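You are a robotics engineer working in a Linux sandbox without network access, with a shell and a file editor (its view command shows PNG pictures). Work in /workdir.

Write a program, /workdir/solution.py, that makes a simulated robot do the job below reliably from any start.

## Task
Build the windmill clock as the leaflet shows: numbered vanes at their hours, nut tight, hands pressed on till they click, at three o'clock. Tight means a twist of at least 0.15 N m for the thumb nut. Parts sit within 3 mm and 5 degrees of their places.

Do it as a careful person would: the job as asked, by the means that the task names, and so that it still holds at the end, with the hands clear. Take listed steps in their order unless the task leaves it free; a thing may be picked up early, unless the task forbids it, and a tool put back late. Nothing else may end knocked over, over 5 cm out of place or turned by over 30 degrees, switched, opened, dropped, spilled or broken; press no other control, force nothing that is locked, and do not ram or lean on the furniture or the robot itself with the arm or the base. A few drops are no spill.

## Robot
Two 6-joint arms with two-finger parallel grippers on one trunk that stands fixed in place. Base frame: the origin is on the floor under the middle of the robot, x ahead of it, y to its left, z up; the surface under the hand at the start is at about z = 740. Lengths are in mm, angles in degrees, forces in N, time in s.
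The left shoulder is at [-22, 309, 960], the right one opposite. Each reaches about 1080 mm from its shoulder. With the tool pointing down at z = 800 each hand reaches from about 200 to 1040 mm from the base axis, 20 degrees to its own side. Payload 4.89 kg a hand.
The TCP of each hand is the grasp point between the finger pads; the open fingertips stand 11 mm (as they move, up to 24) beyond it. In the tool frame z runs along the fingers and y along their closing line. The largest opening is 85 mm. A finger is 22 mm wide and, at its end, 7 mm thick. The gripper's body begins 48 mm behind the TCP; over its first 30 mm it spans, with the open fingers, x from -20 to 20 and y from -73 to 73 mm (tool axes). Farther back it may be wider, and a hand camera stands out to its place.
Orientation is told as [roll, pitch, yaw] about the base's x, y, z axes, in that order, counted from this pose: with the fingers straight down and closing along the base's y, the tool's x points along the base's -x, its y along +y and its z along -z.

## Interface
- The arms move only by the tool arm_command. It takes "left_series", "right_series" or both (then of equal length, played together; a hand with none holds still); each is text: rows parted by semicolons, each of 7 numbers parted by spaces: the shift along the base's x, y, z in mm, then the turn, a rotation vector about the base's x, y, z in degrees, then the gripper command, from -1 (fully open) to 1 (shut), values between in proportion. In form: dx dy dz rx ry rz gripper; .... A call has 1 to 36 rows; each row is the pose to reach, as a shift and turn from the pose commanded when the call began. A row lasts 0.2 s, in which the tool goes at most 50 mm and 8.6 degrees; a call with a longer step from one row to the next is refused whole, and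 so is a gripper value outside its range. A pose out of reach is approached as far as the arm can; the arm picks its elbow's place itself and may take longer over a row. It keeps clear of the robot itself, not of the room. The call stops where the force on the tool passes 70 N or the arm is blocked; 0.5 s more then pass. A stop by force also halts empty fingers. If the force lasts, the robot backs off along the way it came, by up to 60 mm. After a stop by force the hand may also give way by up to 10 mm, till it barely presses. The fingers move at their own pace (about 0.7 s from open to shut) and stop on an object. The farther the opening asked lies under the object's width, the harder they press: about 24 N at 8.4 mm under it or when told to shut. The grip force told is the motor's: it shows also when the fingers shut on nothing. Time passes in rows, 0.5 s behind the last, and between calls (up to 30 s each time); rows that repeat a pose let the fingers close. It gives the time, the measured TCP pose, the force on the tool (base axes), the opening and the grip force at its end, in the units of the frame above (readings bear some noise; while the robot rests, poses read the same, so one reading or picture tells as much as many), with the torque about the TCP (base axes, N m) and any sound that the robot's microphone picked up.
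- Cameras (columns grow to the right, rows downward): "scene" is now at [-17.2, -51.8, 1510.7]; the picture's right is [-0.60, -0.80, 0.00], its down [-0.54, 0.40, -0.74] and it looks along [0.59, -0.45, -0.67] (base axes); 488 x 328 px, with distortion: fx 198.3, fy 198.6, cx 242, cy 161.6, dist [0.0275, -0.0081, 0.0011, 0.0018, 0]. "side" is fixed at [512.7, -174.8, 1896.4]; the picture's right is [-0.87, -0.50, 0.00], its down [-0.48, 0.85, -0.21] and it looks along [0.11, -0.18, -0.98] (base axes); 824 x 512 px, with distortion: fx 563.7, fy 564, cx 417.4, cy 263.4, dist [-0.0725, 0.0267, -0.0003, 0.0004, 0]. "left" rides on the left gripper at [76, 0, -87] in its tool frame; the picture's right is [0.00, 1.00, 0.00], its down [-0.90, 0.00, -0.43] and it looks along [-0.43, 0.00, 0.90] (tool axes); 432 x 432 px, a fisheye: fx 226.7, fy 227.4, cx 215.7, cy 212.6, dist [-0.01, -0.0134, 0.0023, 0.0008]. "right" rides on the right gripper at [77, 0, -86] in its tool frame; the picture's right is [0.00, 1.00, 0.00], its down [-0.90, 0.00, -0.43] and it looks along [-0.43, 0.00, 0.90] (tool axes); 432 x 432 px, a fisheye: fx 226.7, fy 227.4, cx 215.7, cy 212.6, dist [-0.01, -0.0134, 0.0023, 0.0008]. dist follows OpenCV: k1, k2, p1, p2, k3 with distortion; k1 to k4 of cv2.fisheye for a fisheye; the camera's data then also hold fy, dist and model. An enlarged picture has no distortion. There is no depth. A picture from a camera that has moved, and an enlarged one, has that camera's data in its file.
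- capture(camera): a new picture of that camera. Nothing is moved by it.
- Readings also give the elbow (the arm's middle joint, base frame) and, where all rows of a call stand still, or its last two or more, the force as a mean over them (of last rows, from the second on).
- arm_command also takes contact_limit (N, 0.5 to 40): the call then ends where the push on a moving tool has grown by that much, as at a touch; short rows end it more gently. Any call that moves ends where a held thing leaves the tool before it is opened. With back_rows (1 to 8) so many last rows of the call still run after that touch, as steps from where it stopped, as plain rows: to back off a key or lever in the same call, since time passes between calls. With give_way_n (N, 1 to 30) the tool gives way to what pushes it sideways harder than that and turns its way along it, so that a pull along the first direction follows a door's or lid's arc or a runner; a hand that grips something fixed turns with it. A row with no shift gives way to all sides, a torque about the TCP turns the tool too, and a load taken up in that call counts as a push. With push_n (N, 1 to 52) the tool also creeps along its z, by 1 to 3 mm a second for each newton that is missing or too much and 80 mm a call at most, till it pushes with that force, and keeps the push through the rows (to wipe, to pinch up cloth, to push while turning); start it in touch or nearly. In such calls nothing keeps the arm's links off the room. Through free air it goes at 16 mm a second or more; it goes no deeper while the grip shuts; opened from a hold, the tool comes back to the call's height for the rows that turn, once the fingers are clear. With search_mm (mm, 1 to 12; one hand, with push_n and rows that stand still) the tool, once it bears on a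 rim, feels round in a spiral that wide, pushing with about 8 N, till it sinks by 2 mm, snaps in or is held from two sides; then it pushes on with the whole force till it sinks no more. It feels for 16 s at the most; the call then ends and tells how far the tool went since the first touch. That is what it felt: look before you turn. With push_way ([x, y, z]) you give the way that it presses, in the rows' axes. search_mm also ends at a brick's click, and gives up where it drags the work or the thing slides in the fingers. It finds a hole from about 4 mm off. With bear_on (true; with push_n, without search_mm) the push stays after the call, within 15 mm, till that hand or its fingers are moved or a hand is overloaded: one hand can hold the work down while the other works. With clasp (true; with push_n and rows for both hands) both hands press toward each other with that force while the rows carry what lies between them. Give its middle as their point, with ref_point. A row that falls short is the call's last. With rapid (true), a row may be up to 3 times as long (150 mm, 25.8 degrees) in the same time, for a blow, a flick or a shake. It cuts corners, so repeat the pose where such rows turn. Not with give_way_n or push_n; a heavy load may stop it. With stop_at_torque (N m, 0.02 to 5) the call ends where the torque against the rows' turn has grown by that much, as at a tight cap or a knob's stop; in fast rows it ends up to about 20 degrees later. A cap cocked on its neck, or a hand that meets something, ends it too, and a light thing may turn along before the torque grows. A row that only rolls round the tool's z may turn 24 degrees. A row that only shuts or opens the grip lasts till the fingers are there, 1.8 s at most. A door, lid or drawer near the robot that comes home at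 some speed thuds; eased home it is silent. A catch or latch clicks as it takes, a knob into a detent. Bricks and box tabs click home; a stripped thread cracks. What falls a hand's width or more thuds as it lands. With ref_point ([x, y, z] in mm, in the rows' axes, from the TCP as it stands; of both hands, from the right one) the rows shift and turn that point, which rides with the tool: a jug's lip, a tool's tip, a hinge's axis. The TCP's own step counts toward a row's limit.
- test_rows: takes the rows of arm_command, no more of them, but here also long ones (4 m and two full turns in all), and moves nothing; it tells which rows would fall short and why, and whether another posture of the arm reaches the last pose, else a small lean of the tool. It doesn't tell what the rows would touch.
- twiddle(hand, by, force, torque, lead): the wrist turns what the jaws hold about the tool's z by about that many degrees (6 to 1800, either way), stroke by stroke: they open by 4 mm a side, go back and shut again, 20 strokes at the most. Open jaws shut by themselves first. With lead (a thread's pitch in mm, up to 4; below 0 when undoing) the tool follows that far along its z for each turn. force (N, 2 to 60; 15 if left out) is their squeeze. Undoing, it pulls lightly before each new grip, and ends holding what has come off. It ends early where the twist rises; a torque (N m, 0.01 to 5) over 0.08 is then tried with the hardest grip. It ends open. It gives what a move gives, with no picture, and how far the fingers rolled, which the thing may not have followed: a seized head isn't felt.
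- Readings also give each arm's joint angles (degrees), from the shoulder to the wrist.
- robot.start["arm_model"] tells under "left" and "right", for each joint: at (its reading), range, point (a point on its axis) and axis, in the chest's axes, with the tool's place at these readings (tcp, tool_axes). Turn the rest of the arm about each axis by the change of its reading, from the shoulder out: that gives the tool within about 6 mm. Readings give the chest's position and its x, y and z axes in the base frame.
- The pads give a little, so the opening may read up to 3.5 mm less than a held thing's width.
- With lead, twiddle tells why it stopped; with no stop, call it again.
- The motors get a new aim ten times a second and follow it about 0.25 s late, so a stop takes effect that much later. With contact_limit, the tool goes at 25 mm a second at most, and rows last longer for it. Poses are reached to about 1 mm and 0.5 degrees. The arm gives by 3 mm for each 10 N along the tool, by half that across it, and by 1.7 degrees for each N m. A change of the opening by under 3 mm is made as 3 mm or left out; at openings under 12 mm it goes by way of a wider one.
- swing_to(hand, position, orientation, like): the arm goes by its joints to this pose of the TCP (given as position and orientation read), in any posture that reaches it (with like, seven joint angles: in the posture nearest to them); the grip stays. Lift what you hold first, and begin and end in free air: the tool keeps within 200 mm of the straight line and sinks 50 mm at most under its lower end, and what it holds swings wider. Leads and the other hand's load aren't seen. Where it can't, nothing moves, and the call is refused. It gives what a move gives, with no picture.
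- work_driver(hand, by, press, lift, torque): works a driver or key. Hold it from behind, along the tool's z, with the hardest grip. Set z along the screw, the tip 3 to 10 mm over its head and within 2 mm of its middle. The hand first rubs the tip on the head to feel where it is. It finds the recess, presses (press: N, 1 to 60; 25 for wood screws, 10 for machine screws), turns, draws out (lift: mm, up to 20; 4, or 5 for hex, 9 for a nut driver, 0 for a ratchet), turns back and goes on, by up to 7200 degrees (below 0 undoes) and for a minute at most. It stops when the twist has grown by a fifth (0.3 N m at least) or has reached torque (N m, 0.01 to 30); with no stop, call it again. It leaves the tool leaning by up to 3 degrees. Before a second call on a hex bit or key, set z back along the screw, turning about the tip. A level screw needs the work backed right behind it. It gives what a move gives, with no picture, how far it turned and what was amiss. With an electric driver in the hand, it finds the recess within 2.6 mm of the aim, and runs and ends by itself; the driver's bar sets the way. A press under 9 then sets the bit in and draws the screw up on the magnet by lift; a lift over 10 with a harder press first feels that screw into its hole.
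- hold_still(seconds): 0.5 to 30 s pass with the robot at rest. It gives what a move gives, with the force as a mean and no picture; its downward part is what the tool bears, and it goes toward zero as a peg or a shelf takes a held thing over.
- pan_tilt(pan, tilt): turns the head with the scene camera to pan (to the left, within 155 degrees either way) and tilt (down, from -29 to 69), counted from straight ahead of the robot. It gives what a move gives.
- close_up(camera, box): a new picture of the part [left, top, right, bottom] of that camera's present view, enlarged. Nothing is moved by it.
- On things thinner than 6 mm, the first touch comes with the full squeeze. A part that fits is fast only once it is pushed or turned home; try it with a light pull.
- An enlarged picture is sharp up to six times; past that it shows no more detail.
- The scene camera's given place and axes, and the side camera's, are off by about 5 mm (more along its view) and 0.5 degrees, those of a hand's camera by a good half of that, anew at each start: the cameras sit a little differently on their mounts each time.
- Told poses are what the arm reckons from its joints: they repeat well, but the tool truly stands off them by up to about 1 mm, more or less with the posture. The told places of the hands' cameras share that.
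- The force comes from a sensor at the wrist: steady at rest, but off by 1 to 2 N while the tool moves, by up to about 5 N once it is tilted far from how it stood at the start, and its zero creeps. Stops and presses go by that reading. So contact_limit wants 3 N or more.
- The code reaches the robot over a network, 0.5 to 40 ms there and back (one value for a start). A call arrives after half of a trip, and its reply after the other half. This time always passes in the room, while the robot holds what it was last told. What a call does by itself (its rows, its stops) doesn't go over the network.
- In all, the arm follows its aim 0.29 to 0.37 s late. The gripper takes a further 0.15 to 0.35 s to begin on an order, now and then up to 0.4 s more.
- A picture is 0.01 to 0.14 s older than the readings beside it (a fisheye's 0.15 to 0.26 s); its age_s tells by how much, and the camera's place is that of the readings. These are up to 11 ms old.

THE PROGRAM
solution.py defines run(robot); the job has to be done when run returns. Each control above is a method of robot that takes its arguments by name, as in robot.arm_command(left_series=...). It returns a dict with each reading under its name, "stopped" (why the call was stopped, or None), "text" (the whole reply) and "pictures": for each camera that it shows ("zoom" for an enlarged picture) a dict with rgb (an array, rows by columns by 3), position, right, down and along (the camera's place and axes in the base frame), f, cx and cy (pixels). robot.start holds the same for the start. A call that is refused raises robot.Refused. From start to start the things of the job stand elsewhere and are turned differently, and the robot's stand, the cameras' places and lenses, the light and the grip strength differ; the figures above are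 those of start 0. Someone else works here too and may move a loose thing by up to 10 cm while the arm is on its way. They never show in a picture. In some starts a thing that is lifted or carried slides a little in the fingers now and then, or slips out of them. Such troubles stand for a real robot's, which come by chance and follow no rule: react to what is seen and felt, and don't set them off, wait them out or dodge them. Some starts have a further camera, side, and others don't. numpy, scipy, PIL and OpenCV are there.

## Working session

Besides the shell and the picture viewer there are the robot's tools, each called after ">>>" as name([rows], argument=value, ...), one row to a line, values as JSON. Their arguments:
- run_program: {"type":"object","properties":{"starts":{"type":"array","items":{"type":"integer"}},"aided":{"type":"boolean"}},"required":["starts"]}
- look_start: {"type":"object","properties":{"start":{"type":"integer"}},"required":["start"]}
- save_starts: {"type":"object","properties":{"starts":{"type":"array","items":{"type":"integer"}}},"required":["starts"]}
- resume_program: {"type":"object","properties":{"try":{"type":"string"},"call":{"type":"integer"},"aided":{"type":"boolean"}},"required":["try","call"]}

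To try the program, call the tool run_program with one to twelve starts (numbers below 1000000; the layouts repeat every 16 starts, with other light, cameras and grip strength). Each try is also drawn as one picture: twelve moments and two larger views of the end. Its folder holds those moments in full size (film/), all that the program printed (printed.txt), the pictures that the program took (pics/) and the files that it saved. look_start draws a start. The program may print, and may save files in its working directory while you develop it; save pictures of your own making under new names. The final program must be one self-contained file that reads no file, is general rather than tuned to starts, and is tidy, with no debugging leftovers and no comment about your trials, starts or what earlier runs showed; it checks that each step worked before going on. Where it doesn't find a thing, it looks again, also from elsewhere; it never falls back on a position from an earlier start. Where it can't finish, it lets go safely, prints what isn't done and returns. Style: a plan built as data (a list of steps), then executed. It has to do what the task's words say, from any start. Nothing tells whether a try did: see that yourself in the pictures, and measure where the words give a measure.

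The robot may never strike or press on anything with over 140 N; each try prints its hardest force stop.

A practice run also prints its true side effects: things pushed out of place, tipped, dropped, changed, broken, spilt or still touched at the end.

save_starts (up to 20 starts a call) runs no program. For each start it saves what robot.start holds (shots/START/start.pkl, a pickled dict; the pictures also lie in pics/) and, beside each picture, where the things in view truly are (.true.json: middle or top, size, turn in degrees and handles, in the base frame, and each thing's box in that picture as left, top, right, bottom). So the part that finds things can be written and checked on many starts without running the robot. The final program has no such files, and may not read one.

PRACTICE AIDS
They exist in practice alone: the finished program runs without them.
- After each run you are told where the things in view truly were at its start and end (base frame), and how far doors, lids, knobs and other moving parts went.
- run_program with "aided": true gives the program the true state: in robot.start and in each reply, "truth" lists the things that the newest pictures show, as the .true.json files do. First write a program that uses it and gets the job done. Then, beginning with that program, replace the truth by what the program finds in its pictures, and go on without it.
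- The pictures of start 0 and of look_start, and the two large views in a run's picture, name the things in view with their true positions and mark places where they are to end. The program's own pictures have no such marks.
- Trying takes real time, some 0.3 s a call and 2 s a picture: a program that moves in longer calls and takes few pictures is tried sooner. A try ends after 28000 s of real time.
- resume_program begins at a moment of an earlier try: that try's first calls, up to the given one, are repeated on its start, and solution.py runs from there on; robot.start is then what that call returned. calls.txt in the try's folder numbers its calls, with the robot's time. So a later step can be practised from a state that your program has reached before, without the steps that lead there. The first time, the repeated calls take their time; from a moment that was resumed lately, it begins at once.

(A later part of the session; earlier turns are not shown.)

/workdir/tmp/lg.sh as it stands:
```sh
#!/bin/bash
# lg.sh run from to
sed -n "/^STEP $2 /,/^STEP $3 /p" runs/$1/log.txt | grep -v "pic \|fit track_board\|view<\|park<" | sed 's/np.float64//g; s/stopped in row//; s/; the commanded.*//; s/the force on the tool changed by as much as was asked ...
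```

>>> run_program(starts=[224,240,256,272,288,304,320,242,258,246,262,250])

```text
start 224: the program ran to its end; ended at 764 s after 470 calls; force stops 0; side effects: none; picture: runs/052_start224/film.png
truly, at the start (base frame, mm): plain vane middle [439.0, -551.0, 753.0], turned -135.0 degrees; plain vane middle [743.0, -247.0, 753.0], turned -135.0 degrees; number three vane middle [902.0, -314.0, 754.0], turned 45.0 degrees; plain vane middle [345.0, -645.0, 753.0], turned -135.0 degrees; plain vane middle [789.0, -201.0, 753.0], turned 45.0 degrees; number six vane middle [392.0, -598.0, 754.0], turned 45.0 degrees; plain vane middle [934.0, -92.0, 753.0], turned 149.0 degrees; plain vane middle [856.0, -360.0, 753.0], turned -135.0 degrees; number nine vane middle [836.0, -154.0, 754.0], turned -135.0 degrees; plain vane middle [949.0, -267.0, 753.0], turned -135.0 degrees; plain vane middle [1027.0, -177.0, 749.0], turned -135.0 degrees; hub cover middle [562.0, -712.0, 757.0], turned 20.0 degrees; thumb nut middle [311.0, -713.0, 754.0], turned 162.0 degrees; hour hand middle [440.0, -744.0, 754.0], turned -45.0 degrees; minute hand middle [351.0, -794.0, 754.0], turned 93.0 degrees
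truly, at the end (base frame, mm): plain vane middle [677.0, -551.0, 773.0], turned -166.0 degrees; plain vane middle [565.0, -484.0, 773.0], turned 104.0 degrees; number three vane middle [588.0, -526.0, 774.0], turned 134.0 degrees; plain vane middle [679.0, -373.0, 773.0], turned -16.0 degrees; plain vane middle [566.0, -436.0, 773.0], turned 74.0 degrees; number six vane middle [590.0, -395.0, 774.0], turned 44.0 degrees; plain vane middle [743.0, -439.0, 773.0], turned -76.0 degrees; plain vane middle [629.0, -550.0, 773.0], turned 164.0 degrees; number nine vane middle [720.0, -397.0, 774.0], turned -46.0 degrees; plain vane middle [632.0, -372.0, 773.0], turned 14.0 degrees; plain vane middle [743.0, -486.0, 773.0], turned -106.0 degrees; hub cover middle [654.0, -461.0, 786.0], turned 14.0 degrees; thumb nut middle [654.0, -461.0, 799.0], turned 141.0 degrees; hour hand middle [631.0, -484.0, 811.0], turned -136.0 degrees; minute hand middle [689.0, -496.0, 822.0], turned -135.0 degrees; clock frame middle [666.0, -473.0, 787.0], turned -136.0 degrees
The nut is tight: it bore 0.28 N m.
reached step 22 of 22 calls 470 t 764.2 real 1646

start 240: the program ran to its end; ended at 461 s after 347 calls; force stops 0; side effects: none; picture: runs/052_start240/film.png
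truly, at the start (base frame, mm): plain vane middle [439.0, -551.0, 753.0], turned -135.0 degrees; plain vane middle [743.0, -247.0, 753.0], turned -135.0 degrees; number three vane middle [902.0, -314.0, 754.0], turned 45.0 degrees; plain vane middle [345.0, -645.0, 753.0], turned -135.0 degrees; plain vane middle [789.0, -201.0, 753.0], turned 45.0 degrees; number six vane middle [392.0, -598.0, 754.0], turned 45.0 degrees; plain vane middle [934.0, -92.0, 753.0], turned 149.0 degrees; plain vane middle [856.0, -360.0, 753.0], turned -135.0 degrees; number nine vane middle [836.0, -154.0, 754.0], turned -135.0 degrees; plain vane middle [949.0, -267.0, 753.0], turned -135.0 degrees; plain vane middle [1027.0, -177.0, 749.0], turned -135.0 degrees; hub cover middle [562.0, -712.0, 757.0], turned 20.0 degrees; thumb nut middle [311.0, -713.0, 754.0], turned 162.0 degrees; hour hand middle [440.0, -744.0, 754.0], turned -45.0 degrees; minute hand middle [351.0, -794.0, 754.0], turned 93.0 degrees
truly, at the end (base frame, mm): plain vane middle [672.0, -548.0, 773.0], turned -165.0 degrees; plain vane middle [560.0, -483.0, 773.0], turned 104.0 degrees; number three vane middle [584.0, -525.0, 774.0], turned 135.0 degrees; plain vane middle [673.0, -370.0, 773.0], turned -15.0 degrees; plain vane middle [560.0, -435.0, 773.0], turned 75.0 degrees; number six vane middle [584.0, -394.0, 774.0], turned 45.0 degrees; plain vane middle [738.0, -436.0, 773.0], turned -75.0 degrees; plain vane middle [625.0, -548.0, 773.0], turned 165.0 degrees; number nine vane middle [714.0, -394.0, 774.0], turned -45.0 degrees; plain vane middle [625.0, -371.0, 773.0], turned 14.0 degrees; plain vane middle [1027.0, -177.0, 749.0], turned -135.0 degrees; hub cover middle [562.0, -712.0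, 757.0], turned 20.0 degrees; thumb nut middle [311.0, -713.0, 754.0], turned 162.0 degrees; hour hand middle [440.0, -744.0, 754.0], turned -45.0 degrees; minute hand middle [351.0, -794.0, 754.0], turned 93.0 degrees; clock frame middle [661.0, -471.0, 787.0], turned -135.0 degrees
set vane (plain at 11): the plain lies out of reach
set vane (plain at 11): the plain lies out of reach
set vane (plain at 11): the plain lies out of reach
set vane (plain at 11): the plain lies out of reach
set vane (plain at 11): the plain lies out of reach
set vane (plain at 11): the plain lies out of reach
set vane (plain at 11): the plain lies out of reach
reached step 12 of 22 calls 347 t 460.6 real 871

start 256: the program ran to its end; ended at 484 s after 359 calls; force stops 0; side effects: none; picture: runs/052_start256/film.png
truly, at the start (base frame, mm): plain vane middle [439.0, -551.0, 753.0], turned -135.0 degrees; plain vane middle [743.0, -247.0, 753.0], turned -135.0 degrees; number three vane middle [902.0, -314.0, 754.0], turned 45.0 degrees; plain vane middle [345.0, -645.0, 753.0], turned -135.0 degrees; plain vane middle [789.0, -201.0, 753.0], turned 45.0 degrees; number six vane middle [392.0, -598.0, 754.0], turned 45.0 degrees; plain vane middle [934.0, -92.0, 753.0], turned 149.0 degrees; plain vane middle [856.0, -360.0, 753.0], turned -135.0 degrees; number nine vane middle [836.0, -154.0, 754.0], turned -135.0 degrees; plain vane middle [949.0, -267.0, 753.0], turned -135.0 degrees; plain vane middle [1027.0, -177.0, 749.0], turned -135.0 degrees; hub cover middle [562.0, -712.0, 757.0], turned 20.0 degrees; thumb nut middle [311.0, -713.0, 754.0], turned 162.0 degrees; hour hand middle [440.0, -744.0, 754.0], turned -45.0 degrees; minute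 hand middle [351.0, -794.0, 754.0], turned 93.0 degrees
truly, at the end (base frame, mm): plain vane middle [562.0, -483.0, 773.0], turned 105.0 degrees; plain vane middle [627.0, -548.0, 773.0], turned 165.0 degrees; number three vane middle [585.0, -524.0, 774.0], turned 135.0 degrees; plain vane middle [674.0, -370.0, 773.0], turned -15.0 degrees; plain vane middle [561.0, -435.0, 773.0], turned 75.0 degrees; number six vane middle [585.0, -394.0, 774.0], turned 45.0 degrees; plain vane middle [739.0, -435.0, 773.0], turned -75.0 degrees; plain vane middle [675.0, -548.0, 773.0], turned -165.0 degrees; number nine vane middle [716.0, -394.0, 774.0], turned -45.0 degrees; plain vane middle [627.0, -370.0, 773.0], turned 15.0 degrees; plain vane middle [1027.0, -177.0, 749.0], turned -135.0 degrees; hub cover middle [562.0, -712.0, 757.0], turned 20.0 degrees; thumb nut middle [311.0, -713.0, 754.0], turned 162.0 degrees; hour hand middle [440.0, -744.0, 754.0], turned -45.0 degrees; minute hand middle [351.0, -794.0, 754.0], turned 93.0 degrees; clock frame middle [663.0, -471.0, 787.0], turned -135.0 degrees
set vane (plain at 11): the plain lies out of reach
set vane (plain at 11): the plain lies out of reach
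set vane (plain at 11): the plain lies out of reach
set vane (plain at 11): the plain lies out of reach
set vane (plain at 11): the plain lies out of reach
set vane (plain at 11): the plain lies out of reach
set vane (plain at 11): the plain lies out of reach
reached step 12 of 22 calls 359 t 484.3 real 895

start 272: the program ran to its end; ended at 806 s after 487 calls; force stops 0; side effects: none; picture: runs/052_start272/film.png
truly, at the start (base frame, mm): plain vane middle [439.0, -551.0, 753.0], turned -135.0 degrees; plain vane middle [743.0, -247.0, 753.0], turned -135.0 degrees; number three vane middle [902.0, -314.0, 754.0], turned 45.0 degrees; plain vane middle [345.0, -645.0, 753.0], turned -135.0 degrees; plain vane middle [789.0, -201.0, 753.0], turned 45.0 degrees; number six vane middle [392.0, -598.0, 754.0], turned 45.0 degrees; plain vane middle [934.0, -92.0, 753.0], turned 149.0 degrees; plain vane middle [856.0, -360.0, 753.0], turned -135.0 degrees; number nine vane middle [836.0, -154.0, 754.0], turned -135.0 degrees; plain vane middle [949.0, -267.0, 753.0], turned -135.0 degrees; plain vane middle [1027.0, -177.0, 749.0], turned -135.0 degrees; hub cover middle [562.0, -712.0, 757.0], turned 20.0 degrees; thumb nut middle [311.0, -713.0, 754.0], turned 162.0 degrees; hour hand middle [440.0, -744.0, 754.0], turned -45.0 degrees; minute hand middle [351.0, -794.0, 754.0], turned 93.0 degrees
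truly, at the end (base frame, mm): plain vane middle [561.0, -483.0, 773.0], turned 106.0 degrees; plain vane middle [626.0, -548.0, 773.0], turned 165.0 degrees; number three vane middle [585.0, -524.0, 774.0], turned 135.0 degrees; plain vane middle [673.0, -370.0, 773.0], turned -15.0 degrees; plain vane middle [560.0, -435.0, 773.0], turned 75.0 degrees; number six vane middle [584.0, -394.0, 774.0], turned 45.0 degrees; plain vane middle [739.0, -434.0, 773.0], turned -75.0 degrees; plain vane middle [674.0, -548.0, 773.0], turned -165.0 degrees; number nine vane middle [714.0, -394.0, 774.0], turned -45.0 degrees; plain vane middle [625.0, -370.0, 773.0], turned 15.0 degrees; plain vane middle [739.0, -482.0, 773.0], turned -105.0 degrees; hub cover middle [650.0, -459.0, 786.0], turned 15.0 degrees; thumb nut middle [650.0, -459.0, 799.0], turned 144.0 degrees; hour hand middle [627.0, -482.0, 811.0], turned -135.0 degrees; minute hand middle [685.0, -494.0, 822.0], turned -135.0 degrees; clock frame middle [662.0, -471.0, 787.0], turned -135.0 degrees
The nut is tight: it bore 0.27 N m.
reached step 22 of 22 calls 487 t 805.8 real 1647

start 288: the program ran to its end; ended at 542 s after 384 calls; force stops 0; side effects: none; picture: runs/052_start288/film.png
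truly, at the start (base frame, mm): plain vane middle [439.0, -551.0, 753.0], turned -135.0 degrees; plain vane middle [743.0, -247.0, 753.0], turned -135.0 degrees; number three vane middle [902.0, -314.0, 754.0], turned 45.0 degrees; plain vane middle [345.0, -645.0, 753.0], turned -135.0 degrees; plain vane middle [789.0, -201.0, 753.0], turned 45.0 degrees; number six vane middle [392.0, -598.0, 754.0], turned 45.0 degrees; plain vane middle [934.0, -92.0, 753.0], turned 149.0 degrees; plain vane middle [856.0, -360.0, 753.0], turned -135.0 degrees; number nine vane middle [836.0, -154.0, 754.0], turned -135.0 degrees; plain vane middle [949.0, -267.0, 753.0], turned -135.0 degrees; plain vane middle [1027.0, -177.0, 749.0], turned -135.0 degrees; hub cover middle [562.0, -712.0, 757.0], turned 20.0 degrees; thumb nut middle [311.0, -713.0, 754.0], turned 162.0 degrees; hour hand middle [440.0, -744.0, 754.0], turned -45.0 degrees; minute hand middle [351.0, -794.0, 754.0], turned 93.0 degrees; clock frame middle [663.0, -471.0, 787.0], turned -135.0 degrees
truly, at the end (base frame, mm): plain vane middle [674.0, -549.0, 773.0], turned -165.0 degrees; plain vane middle [561.0, -484.0, 773.0], turned 105.0 degrees; number three vane middle [586.0, -525.0, 774.0], turned 135.0 degrees; plain vane middle [675.0, -371.0, 773.0], turned -15.0 degrees; plain vane middle [561.0, -436.0, 773.0], turned 75.0 degrees; number six vane middle [586.0, -394.0, 774.0], turned 45.0 degrees; plain vane middle [739.0, -436.0, 773.0], turned -76.0 degrees; plain vane middle [627.0, -549.0, 773.0], turned 165.0 degrees; number nine vane middle [716.0, -395.0, 774.0], turned -45.0 degrees; plain vane middle [627.0, -371.0, 773.0], turned 15.0 degrees; plain vane middle [1027.0, -177.0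, 749.0], turned -135.0 degrees; hub cover middle [562.0, -712.0, 757.0], turned 20.0 degrees; thumb nut middle [311.0, -713.0, 754.0], turned 162.0 degrees; hour hand middle [440.0, -744.0, 754.0], turned -45.0 degrees; minute hand middle [351.0, -794.0, 754.0], turned 93.0 degrees; clock frame middle [663.0, -472.0, 787.0], turned -135.0 degrees
set vane (plain at 11): the plain lies out of reach
set vane (plain at 11): not on their seats: plain at 10
set vane (plain at 11): the plain lies out of reach
set vane (plain at 11): the plain lies out of reach
set vane (plain at 11): the plain lies out of reach
set vane (plain at 11): the plain lies out of reach
set vane (plain at 11): the plain lies out of reach
reached step 12 of 22 calls 384 t 541.7 real 933

start 304: the program ran to its end; ended at 795 s after 499 calls; force stops 0; side effects: none; picture: runs/052_start304/film.png
truly, at the start (base frame, mm): plain vane middle [439.0, -551.0, 753.0], turned -135.0 degrees; plain vane middle [743.0, -247.0, 753.0], turned -135.0 degrees; number three vane middle [902.0, -314.0, 754.0], turned 45.0 degrees; plain vane middle [345.0, -645.0, 753.0], turned -135.0 degrees; plain vane middle [789.0, -201.0, 753.0], turned 45.0 degrees; number six vane middle [392.0, -598.0, 754.0], turned 45.0 degrees; plain vane middle [934.0, -92.0, 753.0], turned 149.0 degrees; plain vane middle [856.0, -360.0, 753.0], turned -135.0 degrees; number nine vane middle [836.0, -154.0, 754.0], turned -135.0 degrees; plain vane middle [949.0, -267.0, 753.0], turned -135.0 degrees; plain vane middle [1027.0, -177.0, 749.0], turned -135.0 degrees; hub cover middle [562.0, -712.0, 757.0], turned 20.0 degrees; thumb nut middle [311.0, -713.0, 754.0], turned 162.0 degrees; hour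 hand middle [440.0, -744.0, 754.0], turned -45.0 degrees; minute hand middle [351.0, -794.0, 754.0], turned 93.0 degrees
truly, at the end (base frame, mm): plain vane middle [675.0, -550.0, 773.0], turned -165.0 degrees; plain vane middle [563.0, -484.0, 773.0], turned 105.0 degrees; number three vane middle [586.0, -526.0, 774.0], turned 135.0 degrees; plain vane middle [676.0, -372.0, 773.0], turned -15.0 degrees; plain vane middle [563.0, -437.0, 773.0], turned 75.0 degrees; number six vane middle [587.0, -395.0, 774.0], turned 45.0 degrees; plain vane middle [741.0, -437.0, 773.0], turned -75.0 degrees; plain vane middle [627.0, -550.0, 773.0], turned 165.0 degrees; number nine vane middle [718.0, -396.0, 774.0], turned -45.0 degrees; plain vane middle [628.0, -372.0, 773.0], turned 15.0 degrees; plain vane middle [741.0, -485.0, 773.0], turned -105.0 degrees; hub cover middle [652.0, -461.0, 786.0], turned 15.0 degrees; thumb nut middle [652.0, -461.0, 799.0], turned 141.0 degrees; hour hand middle [629.0, -484.0, 811.0], turned -135.0 degrees; minute hand middle [687.0, -496.0, 822.0], turned -135.0 degrees; clock frame middle [664.0, -473.0, 787.0], turned -135.0 degrees
set vane (plain at 11): the plain lies out of reach
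The nut is tight: it bore 0.29 N m.
reached step 22 of 22 calls 499 t 794.7 real 1662

start 320: the program ran to its end; ended at 738 s after 464 calls; force stops 0; side effects: none; picture: runs/052_start320/film.png
truly, at the start (base frame, mm): plain vane middle [439.0, -551.0, 753.0], turned -135.0 degrees; plain vane middle [743.0, -247.0, 753.0], turned -135.0 degrees; number three vane middle [902.0, -314.0, 754.0], turned 45.0 degrees; plain vane middle [345.0, -645.0, 753.0], turned -135.0 degrees; plain vane middle [789.0, -201.0, 753.0], turned 45.0 degrees; number six vane middle [392.0, -598.0, 754.0], turned 45.0 degrees; plain vane middle [934.0, -92.0, 753.0], turned 149.0 degrees; plain vane middle [856.0, -360.0, 753.0], turned -135.0 degrees; number nine vane middle [836.0, -154.0, 754.0], turned -135.0 degrees; plain vane middle [949.0, -267.0, 753.0], turned -135.0 degrees; plain vane middle [1027.0, -177.0, 749.0], turned -135.0 degrees; hub cover middle [562.0, -712.0, 757.0], turned 20.0 degrees; thumb nut middle [311.0, -713.0, 754.0], turned 162.0 degrees; hour hand middle [440.0, -744.0, 754.0], turned -45.0 degrees; minute hand middle [351.0, -794.0, 754.0], turned 93.0 degrees
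truly, at the end (base frame, mm): plain vane middle [675.0, -550.0, 773.0], turned -165.0 degrees; plain vane middle [563.0, -484.0, 773.0], turned 105.0 degrees; number three vane middle [586.0, -526.0, 774.0], turned 134.0 degrees; plain vane middle [676.0, -373.0, 773.0], turned -16.0 degrees; plain vane middle [563.0, -437.0, 773.0], turned 75.0 degrees; number six vane middle [587.0, -396.0, 774.0], turned 45.0 degrees; plain vane middle [741.0, -438.0, 773.0], turned -76.0 degrees; plain vane middle [628.0, -550.0, 773.0], turned 165.0 degrees; number nine vane middle [717.0, -397.0, 774.0], turned -45.0 degrees; plain vane middle [629.0, -373.0, 773.0], turned 15.0 degrees; plain vane middle [741.0, -486.0, 773.0], turned -105.0 degrees; hub cover middle [652.0, -462.0, 786.0], turned 14.0 degrees; thumb nut middle [652.0, -461.0, 799.0], turned 143.0 degrees; hour hand middle [628.0, -484.0, 811.0], turned -135.0 degrees; minute hand middle [686.0, -497.0, 822.0], turned -136.0 degrees; clock frame middle [664.0, -473.0, 787.0], turned -135.0 degrees
The nut is tight: it bore 0.28 N m.
reached step 22 of 22 calls 464 t 738.0 real 1510

start 242: the program ran to its end; ended at 731 s after 456 calls; force stops 0; side effects: none; picture: runs/052_start242/film.png
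truly, at the start (base frame, mm): plain vane middle [700.0, -180.0, 753.0], turned -90.0 degrees; plain vane middle [700.0, 250.0, 753.0], turned -90.0 degrees; number three vane middle [860.0, 316.0, 754.0], turned 90.0 degrees; plain vane middle [700.0, -312.0, 753.0], turned -90.0 degrees; plain vane middle [700.0, 316.0, 753.0], turned 90.0 degrees; number six vane middle [700.0, -246.0, 754.0], turned 90.0 degrees; plain vane middle [700.0, 448.0, 753.0], turned 90.0 degrees; plain vane middle [860.0, 250.0, 753.0], turned -90.0 degrees; number nine vane middle [700.0, 382.0, 754.0], turned -90.0 degrees; plain vane middle [860.0, 382.0, 753.0], turned -90.0 degrees; plain vane middle [970.0, 510.0, 748.0], turned -159.0 degrees; hub cover middle [844.0, -214.0, 757.0], turned -179.0 degrees; thumb nut middle [699.0, -411.0, 754.0], turned 28.0 degrees; hour hand middle [838.0, -315.0, 754.0], turned 0.0 degrees; minute hand middle [894.0, -428.0, 745.0], turned -95.0 degrees
truly, at the end (base frame, mm): plain vane middle [865.0, -9.0, 773.0], turned -120.0 degrees; plain vane middle [738.0, -42.0, 773.0], turned 150.0 degrees; number three vane middle [785.0, -54.0, 774.0], turned 179.0 degrees; plain vane middle [831.0, 117.0, 773.0], turned -30.0 degrees; plain vane middle [705.0, -8.0, 773.0], turned 119.0 degrees; number six vane middle [693.0, 38.0, 774.0], turned 89.0 degrees; plain vane middle [706.0, 84.0, 773.0], turned 59.0 degrees; plain vane middle [831.0, -42.0, 773.0], turned -150.0 degrees; number nine vane middle [786.0, 129.0, 774.0], turned 0.0 degrees; plain vane middle [740.0, 118.0, 773.0], turned 30.0 degrees; plain vane middle [865.0, 83.0, 773.0], turned -60.0 degrees; hub cover middle [785.0, 38.0, 786.0], turned -156.0 degrees;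 thumb nut middle [785.0, 38.0, 799.0], turned 8.0 degrees; hour hand middle [785.0, 5.0, 811.0], turned -90.0 degrees; minute hand middle [835.0, 38.0, 822.0], turned -90.0 degrees
The nut is tight: it bore 0.26 N m.
reached step 22 of 22 calls 456 t 731.0 real 1552

start 258: the program ran to its end; ended at 792 s after 502 calls; force stops 0; side effects: none; picture: runs/052_start258/film.png
truly, at the start (base frame, mm): plain vane middle [700.0, -180.0, 753.0], turned -90.0 degrees; plain vane middle [700.0, 250.0, 753.0], turned -90.0 degrees; number three vane middle [860.0, 316.0, 754.0], turned 90.0 degrees; plain vane middle [700.0, -312.0, 753.0], turned -90.0 degrees; plain vane middle [700.0, 316.0, 753.0], turned 90.0 degrees; number six vane middle [700.0, -246.0, 754.0], turned 90.0 degrees; plain vane middle [700.0, 448.0, 753.0], turned 90.0 degrees; plain vane middle [860.0, 250.0, 753.0], turned -90.0 degrees; number nine vane middle [700.0, 382.0, 754.0], turned -90.0 degrees; plain vane middle [860.0, 382.0, 753.0], turned -90.0 degrees; plain vane middle [970.0, 510.0, 748.0], turned -159.0 degrees; hub cover middle [844.0, -214.0, 757.0], turned -179.0 degrees; thumb nut middle [699.0, -411.0, 754.0], turned 28.0 degrees; hour hand middle [838.0, -315.0, 754.0], turned 0.0 degrees; minute hand middle [894.0, -428.0, 745.0], turned -95.0 degrees; clock frame middle [802.0, 35.0, 787.0], turned -90.0 degrees
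truly, at the end (base frame, mm): plain vane middle [866.0, -12.0, 773.0], turned -120.0 degrees; plain vane middle [740.0, -45.0, 773.0], turned 149.0 degrees; number three vane middle [786.0, -58.0, 774.0], turned 179.0 degrees; plain vane middle [833.0, 114.0, 773.0], turned -30.0 degrees; plain vane middle [706.0, -11.0, 773.0], turned 120.0 degrees; number six vane middle [694.0, 35.0, 774.0], turned 90.0 degrees; plain vane middle [708.0, 81.0, 773.0], turned 60.0 degrees; plain vane middle [832.0, -46.0, 773.0], turned -150.0 degrees; number nine vane middle [787.0, 126.0, 774.0], turned 0.0 degrees; plain vane middle [741.0, 114.0, 773.0], turned 29.0 degrees; plain vane middle [867.0, 79.0, 773.0], turned -61.0 degrees; hub cover middle [786.0, 35.0, 786.0], turned -156.0 degrees; thumb nut middle [787.0, 35.0, 799.0], turned 8.0 degrees; hour hand middle [787.0, 2.0, 811.0], turned -90.0 degrees; minute hand middle [836.0, 34.0, 822.0], turned -91.0 degrees
start nut (nut at 12): the nut slipped out of the fingers
The nut is tight: it bore 0.26 N m.
reached step 22 of 22 calls 502 t 791.8 real 1603

start 246: the program ran to its end; ended at 810 s after 507 calls; force stops 0; side effects: none; picture: runs/052_start246/film.png
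truly, at the start (base frame, mm): plain vane middle [704.0, -195.0, 753.0], turned -91.0 degrees; plain vane middle [750.0, 200.0, 753.0], turned -90.0 degrees; number three vane middle [910.0, 266.0, 754.0], turned 90.0 degrees; plain vane middle [750.0, -362.0, 753.0], turned -90.0 degrees; plain vane middle [750.0, 266.0, 753.0], turned 90.0 degrees; number six vane middle [750.0, -296.0, 754.0], turned 90.0 degrees; plain vane middle [757.0, 455.0, 751.0], turned -151.0 degrees; plain vane middle [910.0, 200.0, 753.0], turned -90.0 degrees; number nine vane middle [750.0, 332.0, 754.0], turned -90.0 degrees; plain vane middle [910.0, 332.0, 753.0], turned -90.0 degrees; plain vane middle [995.0, 450.0, 751.0], turned -123.0 degrees; hub cover middle [920.0, -265.0, 757.0], turned -90.0 degrees; thumb nut middle [769.0, -446.0, 754.0], turned 103.0 degrees; hour hand middle [888.0, -365.0, 754.0], turned 0.0 degrees; minute hand middle [901.0, -473.0, 745.0], turned -88.0 degrees
truly, at the end (base frame, mm): plain vane middle [915.0, -59.0, 773.0], turned -120.0 degrees; plain vane middle [790.0, -94.0, 773.0], turned 150.0 degrees; number three vane middle [836.0, -106.0, 774.0], turned -180.0 degrees; plain vane middle [882.0, -93.0, 773.0], turned -149.0 degrees; plain vane middle [756.0, -60.0, 773.0], turned 120.0 degrees; number six vane middle [743.0, -14.0, 774.0], turned 91.0 degrees; plain vane middle [755.0, 32.0, 773.0], turned 60.0 degrees; plain vane middle [789.0, 66.0, 773.0], turned 30.0 degrees; number nine vane middle [835.0, 78.0, 774.0], turned 0.0 degrees; plain vane middle [881.0, 66.0, 773.0], turned -30.0 degrees; plain vane middle [914.0, 33.0, 773.0], turned -60.0 degrees; hub cover middle [835.0, -14.0, 786.0], turned -59.0 degrees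; thumb nut middle [835.0, -14.0, 799.0], turned 66.0 degrees; hour hand middle [835.0, -46.0, 811.0], turned -89.0 degrees; minute hand middle [885.0, -14.0, 822.0], turned -90.0 degrees
set vane (plain at 2): the plain slipped out of the fingers
The nut is tight: it bore 0.26 N m.
reached step 22 of 22 calls 507 t 810.4 real 1670

start 262: the program ran to its end; ended at 760 s after 472 calls; force stops 0; side effects: none; picture: runs/052_start262/film.png
truly, at the start (base frame, mm): plain vane middle [704.0, -195.0, 753.0], turned -91.0 degrees; plain vane middle [750.0, 200.0, 753.0], turned -90.0 degrees; number three vane middle [910.0, 266.0, 754.0], turned 90.0 degrees; plain vane middle [750.0, -362.0, 753.0], turned -90.0 degrees; plain vane middle [750.0, 266.0, 753.0], turned 90.0 degrees; number six vane middle [750.0, -296.0, 754.0], turned 90.0 degrees; plain vane middle [757.0, 455.0, 751.0], turned -151.0 degrees; plain vane middle [910.0, 200.0, 753.0], turned -90.0 degrees; number nine vane middle [750.0, 332.0, 754.0], turned -90.0 degrees; plain vane middle [910.0, 332.0, 753.0], turned -90.0 degrees; plain vane middle [995.0, 450.0, 751.0], turned -123.0 degrees; hub cover middle [920.0, -265.0, 757.0], turned -90.0 degrees; thumb nut middle [769.0, -446.0, 754.0], turned 103.0 degrees; hour hand middle [888.0, -365.0, 754.0], turned 0.0 degrees; minute hand middle [901.0, -473.0, 745.0], turned -88.0 degrees; clock frame middle [852.0, -15.0, 787.0], turned -90.0 degrees
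truly, at the end (base frame, mm): plain vane middle [915.0, -61.0, 773.0], turned -120.0 degrees; plain vane middle [789.0, -94.0, 773.0], turned 150.0 degrees; number three vane middle [835.0, -107.0, 774.0], turned -180.0 degrees; plain vane middle [881.0, -94.0, 773.0], turned -150.0 degrees; plain vane middle [755.0, 32.0, 773.0], turned 60.0 degrees; number six vane middle [743.0, -14.0, 774.0], turned 90.0 degrees; plain vane middle [881.0, 66.0, 773.0], turned -30.0 degrees; plain vane middle [755.0, -60.0, 773.0], turned 120.0 degrees; number nine vane middle [835.0, 78.0, 774.0], turned 0.0 degrees; plain vane middle [789.0, 66.0, 773.0], turned 30.0 degrees; plain vane middle [915.0, 32.0, 773.0], turned -61.0 degrees; hub cover middle [835.0, -14.0, 786.0], turned -66.0 degrees; thumb nut middle [835.0, -15.0, 799.0], turned 68.0 degrees; hour hand middle [835.0, -47.0, 811.0], turned -90.0 degrees; minute hand middle [885.0, -15.0, 822.0], turned -90.0 degrees
The nut is tight: it bore 0.26 N m.
reached step 22 of 22 calls 472 t 759.9 real 1558

start 250: the program ran to its end; ended at 738 s after 477 calls; force stops 0; side effects: none; picture: runs/052_start250/film.png
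truly, at the start (base frame, mm): plain vane middle [439.0, -551.0, 753.0], turned -135.0 degrees; plain vane middle [743.0, -247.0, 753.0], turned -135.0 degrees; number three vane middle [902.0, -314.0, 754.0], turned 45.0 degrees; plain vane middle [345.0, -645.0, 753.0], turned -135.0 degrees; plain vane middle [789.0, -201.0, 753.0], turned 45.0 degrees; number six vane middle [392.0, -598.0, 754.0], turned 45.0 degrees; plain vane middle [895.0, -58.0, 752.0], turned 64.0 degrees; plain vane middle [856.0, -360.0, 753.0], turned -135.0 degrees; number nine vane middle [836.0, -154.0, 754.0], turned -135.0 degrees; plain vane middle [949.0, -267.0, 753.0], turned -135.0 degrees; plain vane middle [974.0, -144.0, 753.0], turned -40.0 degrees; hub cover middle [534.0, -696.0, 757.0], turned -135.0 degrees; thumb nut middle [251.0, -702.0, 752.0], turned -14.0 degrees; hour hand middle [440.0, -744.0, 754.0], turned -45.0 degrees; minute hand middle [415.0, -781.0, 754.0], turned 45.0 degrees
truly, at the end (base frame, mm): plain vane middle [672.0, -550.0, 773.0], turned -165.0 degrees; plain vane middle [559.0, -484.0, 773.0], turned 105.0 degrees; number three vane middle [584.0, -526.0, 774.0], turned 135.0 degrees; plain vane middle [673.0, -372.0, 773.0], turned -16.0 degrees; plain vane middle [560.0, -437.0, 773.0], turned 75.0 degrees; number six vane middle [584.0, -395.0, 774.0], turned 45.0 degrees; plain vane middle [738.0, -437.0, 773.0], turned -75.0 degrees; plain vane middle [625.0, -550.0, 773.0], turned 165.0 degrees; number nine vane middle [715.0, -396.0, 774.0], turned -45.0 degrees; plain vane middle [625.0, -371.0, 773.0], turned 15.0 degrees; plain vane middle [738.0, -485.0, 773.0], turned -105.0 degrees; hub cover middle [649.0, -461.0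, 786.0], turned -111.0 degrees; thumb nut middle [649.0, -461.0, 799.0], turned 177.0 degrees; hour hand middle [626.0, -484.0, 811.0], turned -135.0 degrees; minute hand middle [684.0, -496.0, 822.0], turned -135.0 degrees; clock frame middle [661.0, -473.0, 787.0], turned -135.0 degrees
The nut is tight: it bore 0.26 N m.
reached step 22 of 22 calls 477 t 738.3 real 1652
```

```bash
cd /workdir; tmp/lg.sh 052_start240 12 13 200 | head -60; grep ^STEP runs/052_start240/log.txt
```

```text
STEP 12 set vane (plain at 11) call 193
  == choose None
  == examine ('plain', '[1026.8 -176.2 744.4 | yaw -44.4 lean 17.3]', (0.74), '(0.9 0.4 -1.6 -0.9 -1.0 -0.7)')
  == choose None
PRINT set vane (plain at 11): the plain lies out of reach
  == find_wheel [650.4 -457.9 749.0 | yaw -45.2 lean 0.0]
     fit track_wheel 4338 0.71 [650.0 -457.9 749.0 | yaw -45.2 lean 0.0] (-0.4 -0.0 0.0 0.0 -0.0 0.0)
  == is_seated (('III', 3), np.True_)
  == is_seated (('VI', 6), np.True_)
  == is_seated (('IX', 9), np.True_)
  == is_seated (('plain', 1), np.True_)
  == is_seated (('plain', 2), np.True_)
  == is_seated (('plain', 4), np.True_)
  == is_seated (('plain', 5), np.True_)
  == is_seated (('plain', 7), np.True_)
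  == is_seated (('plain', 8), np.True_)
  == is_seated (('plain', 10), np.True_)
  == amiss []
STEP 12 set vane (plain at 11) call 212
  == survey (((20.01860762490704), (350.0), 0), [('minute hand', '[401.9 -791.3 749.0 | yaw -177.4 lean 0.0]', (0.88)), ('nut', '[312.2 -712.9 749.0 | yaw -47.4 lean 0.0]', (0.85)), ('plain', '[1026.2
  == choose None
  == examine ('plain', '[1026.7 -176.0 745.0 | yaw -44.3 lean 17.3]', (0.82), '(0.5 -0.1 -0.8 -0.9 -0.5 -0.4)')
  == choose None
PRINT set vane (plain at 11): the plain lies out of reach
  == find_wheel [650.2 -457.8 749.0 | yaw -45.3 lean 0.0]
     fit track_wheel 4338 0.71 [650.3 -457.8 749.0 | yaw -45.2 lean 0.0] (0.1 0.0 0.0 0.0 -0.0 0.1)
  == is_seated (('III', 3), np.True_)
  == is_seated (('VI', 6), np.True_)
  == is_seated (('IX', 9), np.True_)
  == is_seated (('plain', 1), np.True_)
  == is_seated (('plain', 2), np.True_)
  == is_seated (('plain', 4), np.True_)
  == is_seated (('plain', 5), np.True_)
  == is_seated (('plain', 7), np.True_)
  == is_seated (('plain', 8), np.True_)
  == is_seated (('plain', 10), np.True_)
  == amiss []
STEP 12 set vane (plain at 11) call 237
  == survey (((20.021351762978053), (350.0), 0), [('minute hand', '[401.9 -791.3 749.0 | yaw -177.4 lean 0.0]', (0.88)), ('nut', '[312.2 -712.9 749.0 | yaw -47.4 lean 0.0]', (0.85)), ('plain', '[1026.
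  == choose None
  == examine ('plain', '[1026.5 -175.9 745.0 | yaw -44.2 lean 17.3]', (0.82), '(0.3 0.1 -0.8 -0.8 -0.5 -0.3)')
  == choose None
PRINT set vane (plain at 11): the plain lies out of reach
  == find_wheel [650.2 -457.8 749.0 | yaw -45.3 lean 0.0]
     fit track_wheel 4338 0.71 [650.0 -457.7 749.0 | yaw -45.2 lean 0.0] (-0.2 0.1 0.0 0.0 -0.0 0.1)
  == is_seated (('III', 3), np.True_)
  == is_seated (('VI', 6), np.True_)
  == is_seated (('IX', 9), np.True_)
  == is_seated (('plain', 1), np.True_)
  == is_seated (('plain', 2), np.True_)
  == is_seated (('plain', 4), np.True_)
  == is_seated (('plain', 5), np.True_)
  == is_seated (('plain', 7), np.True_)
  == is_seated (('plain', 8), np.True_)
  == is_seated (('plain', 10), np.True_)
  == amiss []
STEP 12 set vane (plain at 11) call 262
  == survey (((20.014364052486428), (350.0), 0), [('minute hand', '[401.9 -791.3 749.0 | yaw -177.4 lean 0.0]', (0.88)), ('nut', '[312.2 -712.9 749.0 | yaw -47.4 lean 0.0]', (0.85)), ('plain', '[1025.
  == choose None
  == examine ('plain', '[1026.7 -176.2 744.9 | yaw -44.3 lean 17.3]', (0.82), '(0.8 0.2 -0.9 -1.0 -0.6 -0.4)')
STEP 0 look round call 0
STEP 1 draw frame near call 34
STEP 2 set vane (III at 3) call 34
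STEP 3 set vane (VI at 6) call 51
STEP 4 set vane (IX at 9) call 65
STEP 5 set vane (plain at 1) call 84
STEP 6 set vane (plain at 2) call 101
STEP 7 set vane (plain at 4) call 118
STEP 8 set vane (plain at 5) call 136
STEP 9 set vane (plain at 7) call 150
STEP 10 set vane (plain at 8) call 164
STEP 11 set vane (plain at 10) call 178
STEP 12 set vane (plain at 11) call 193
STEP 12 set vane (plain at 11) call 212
STEP 12 set vane (plain at 11) call 237
STEP 12 set vane (plain at 11) call 262
STEP 12 set vane (plain at 11) call 287
STEP 12 set vane (plain at 11) call 312
STEP 12 set vane (plain at 11) call 337
```

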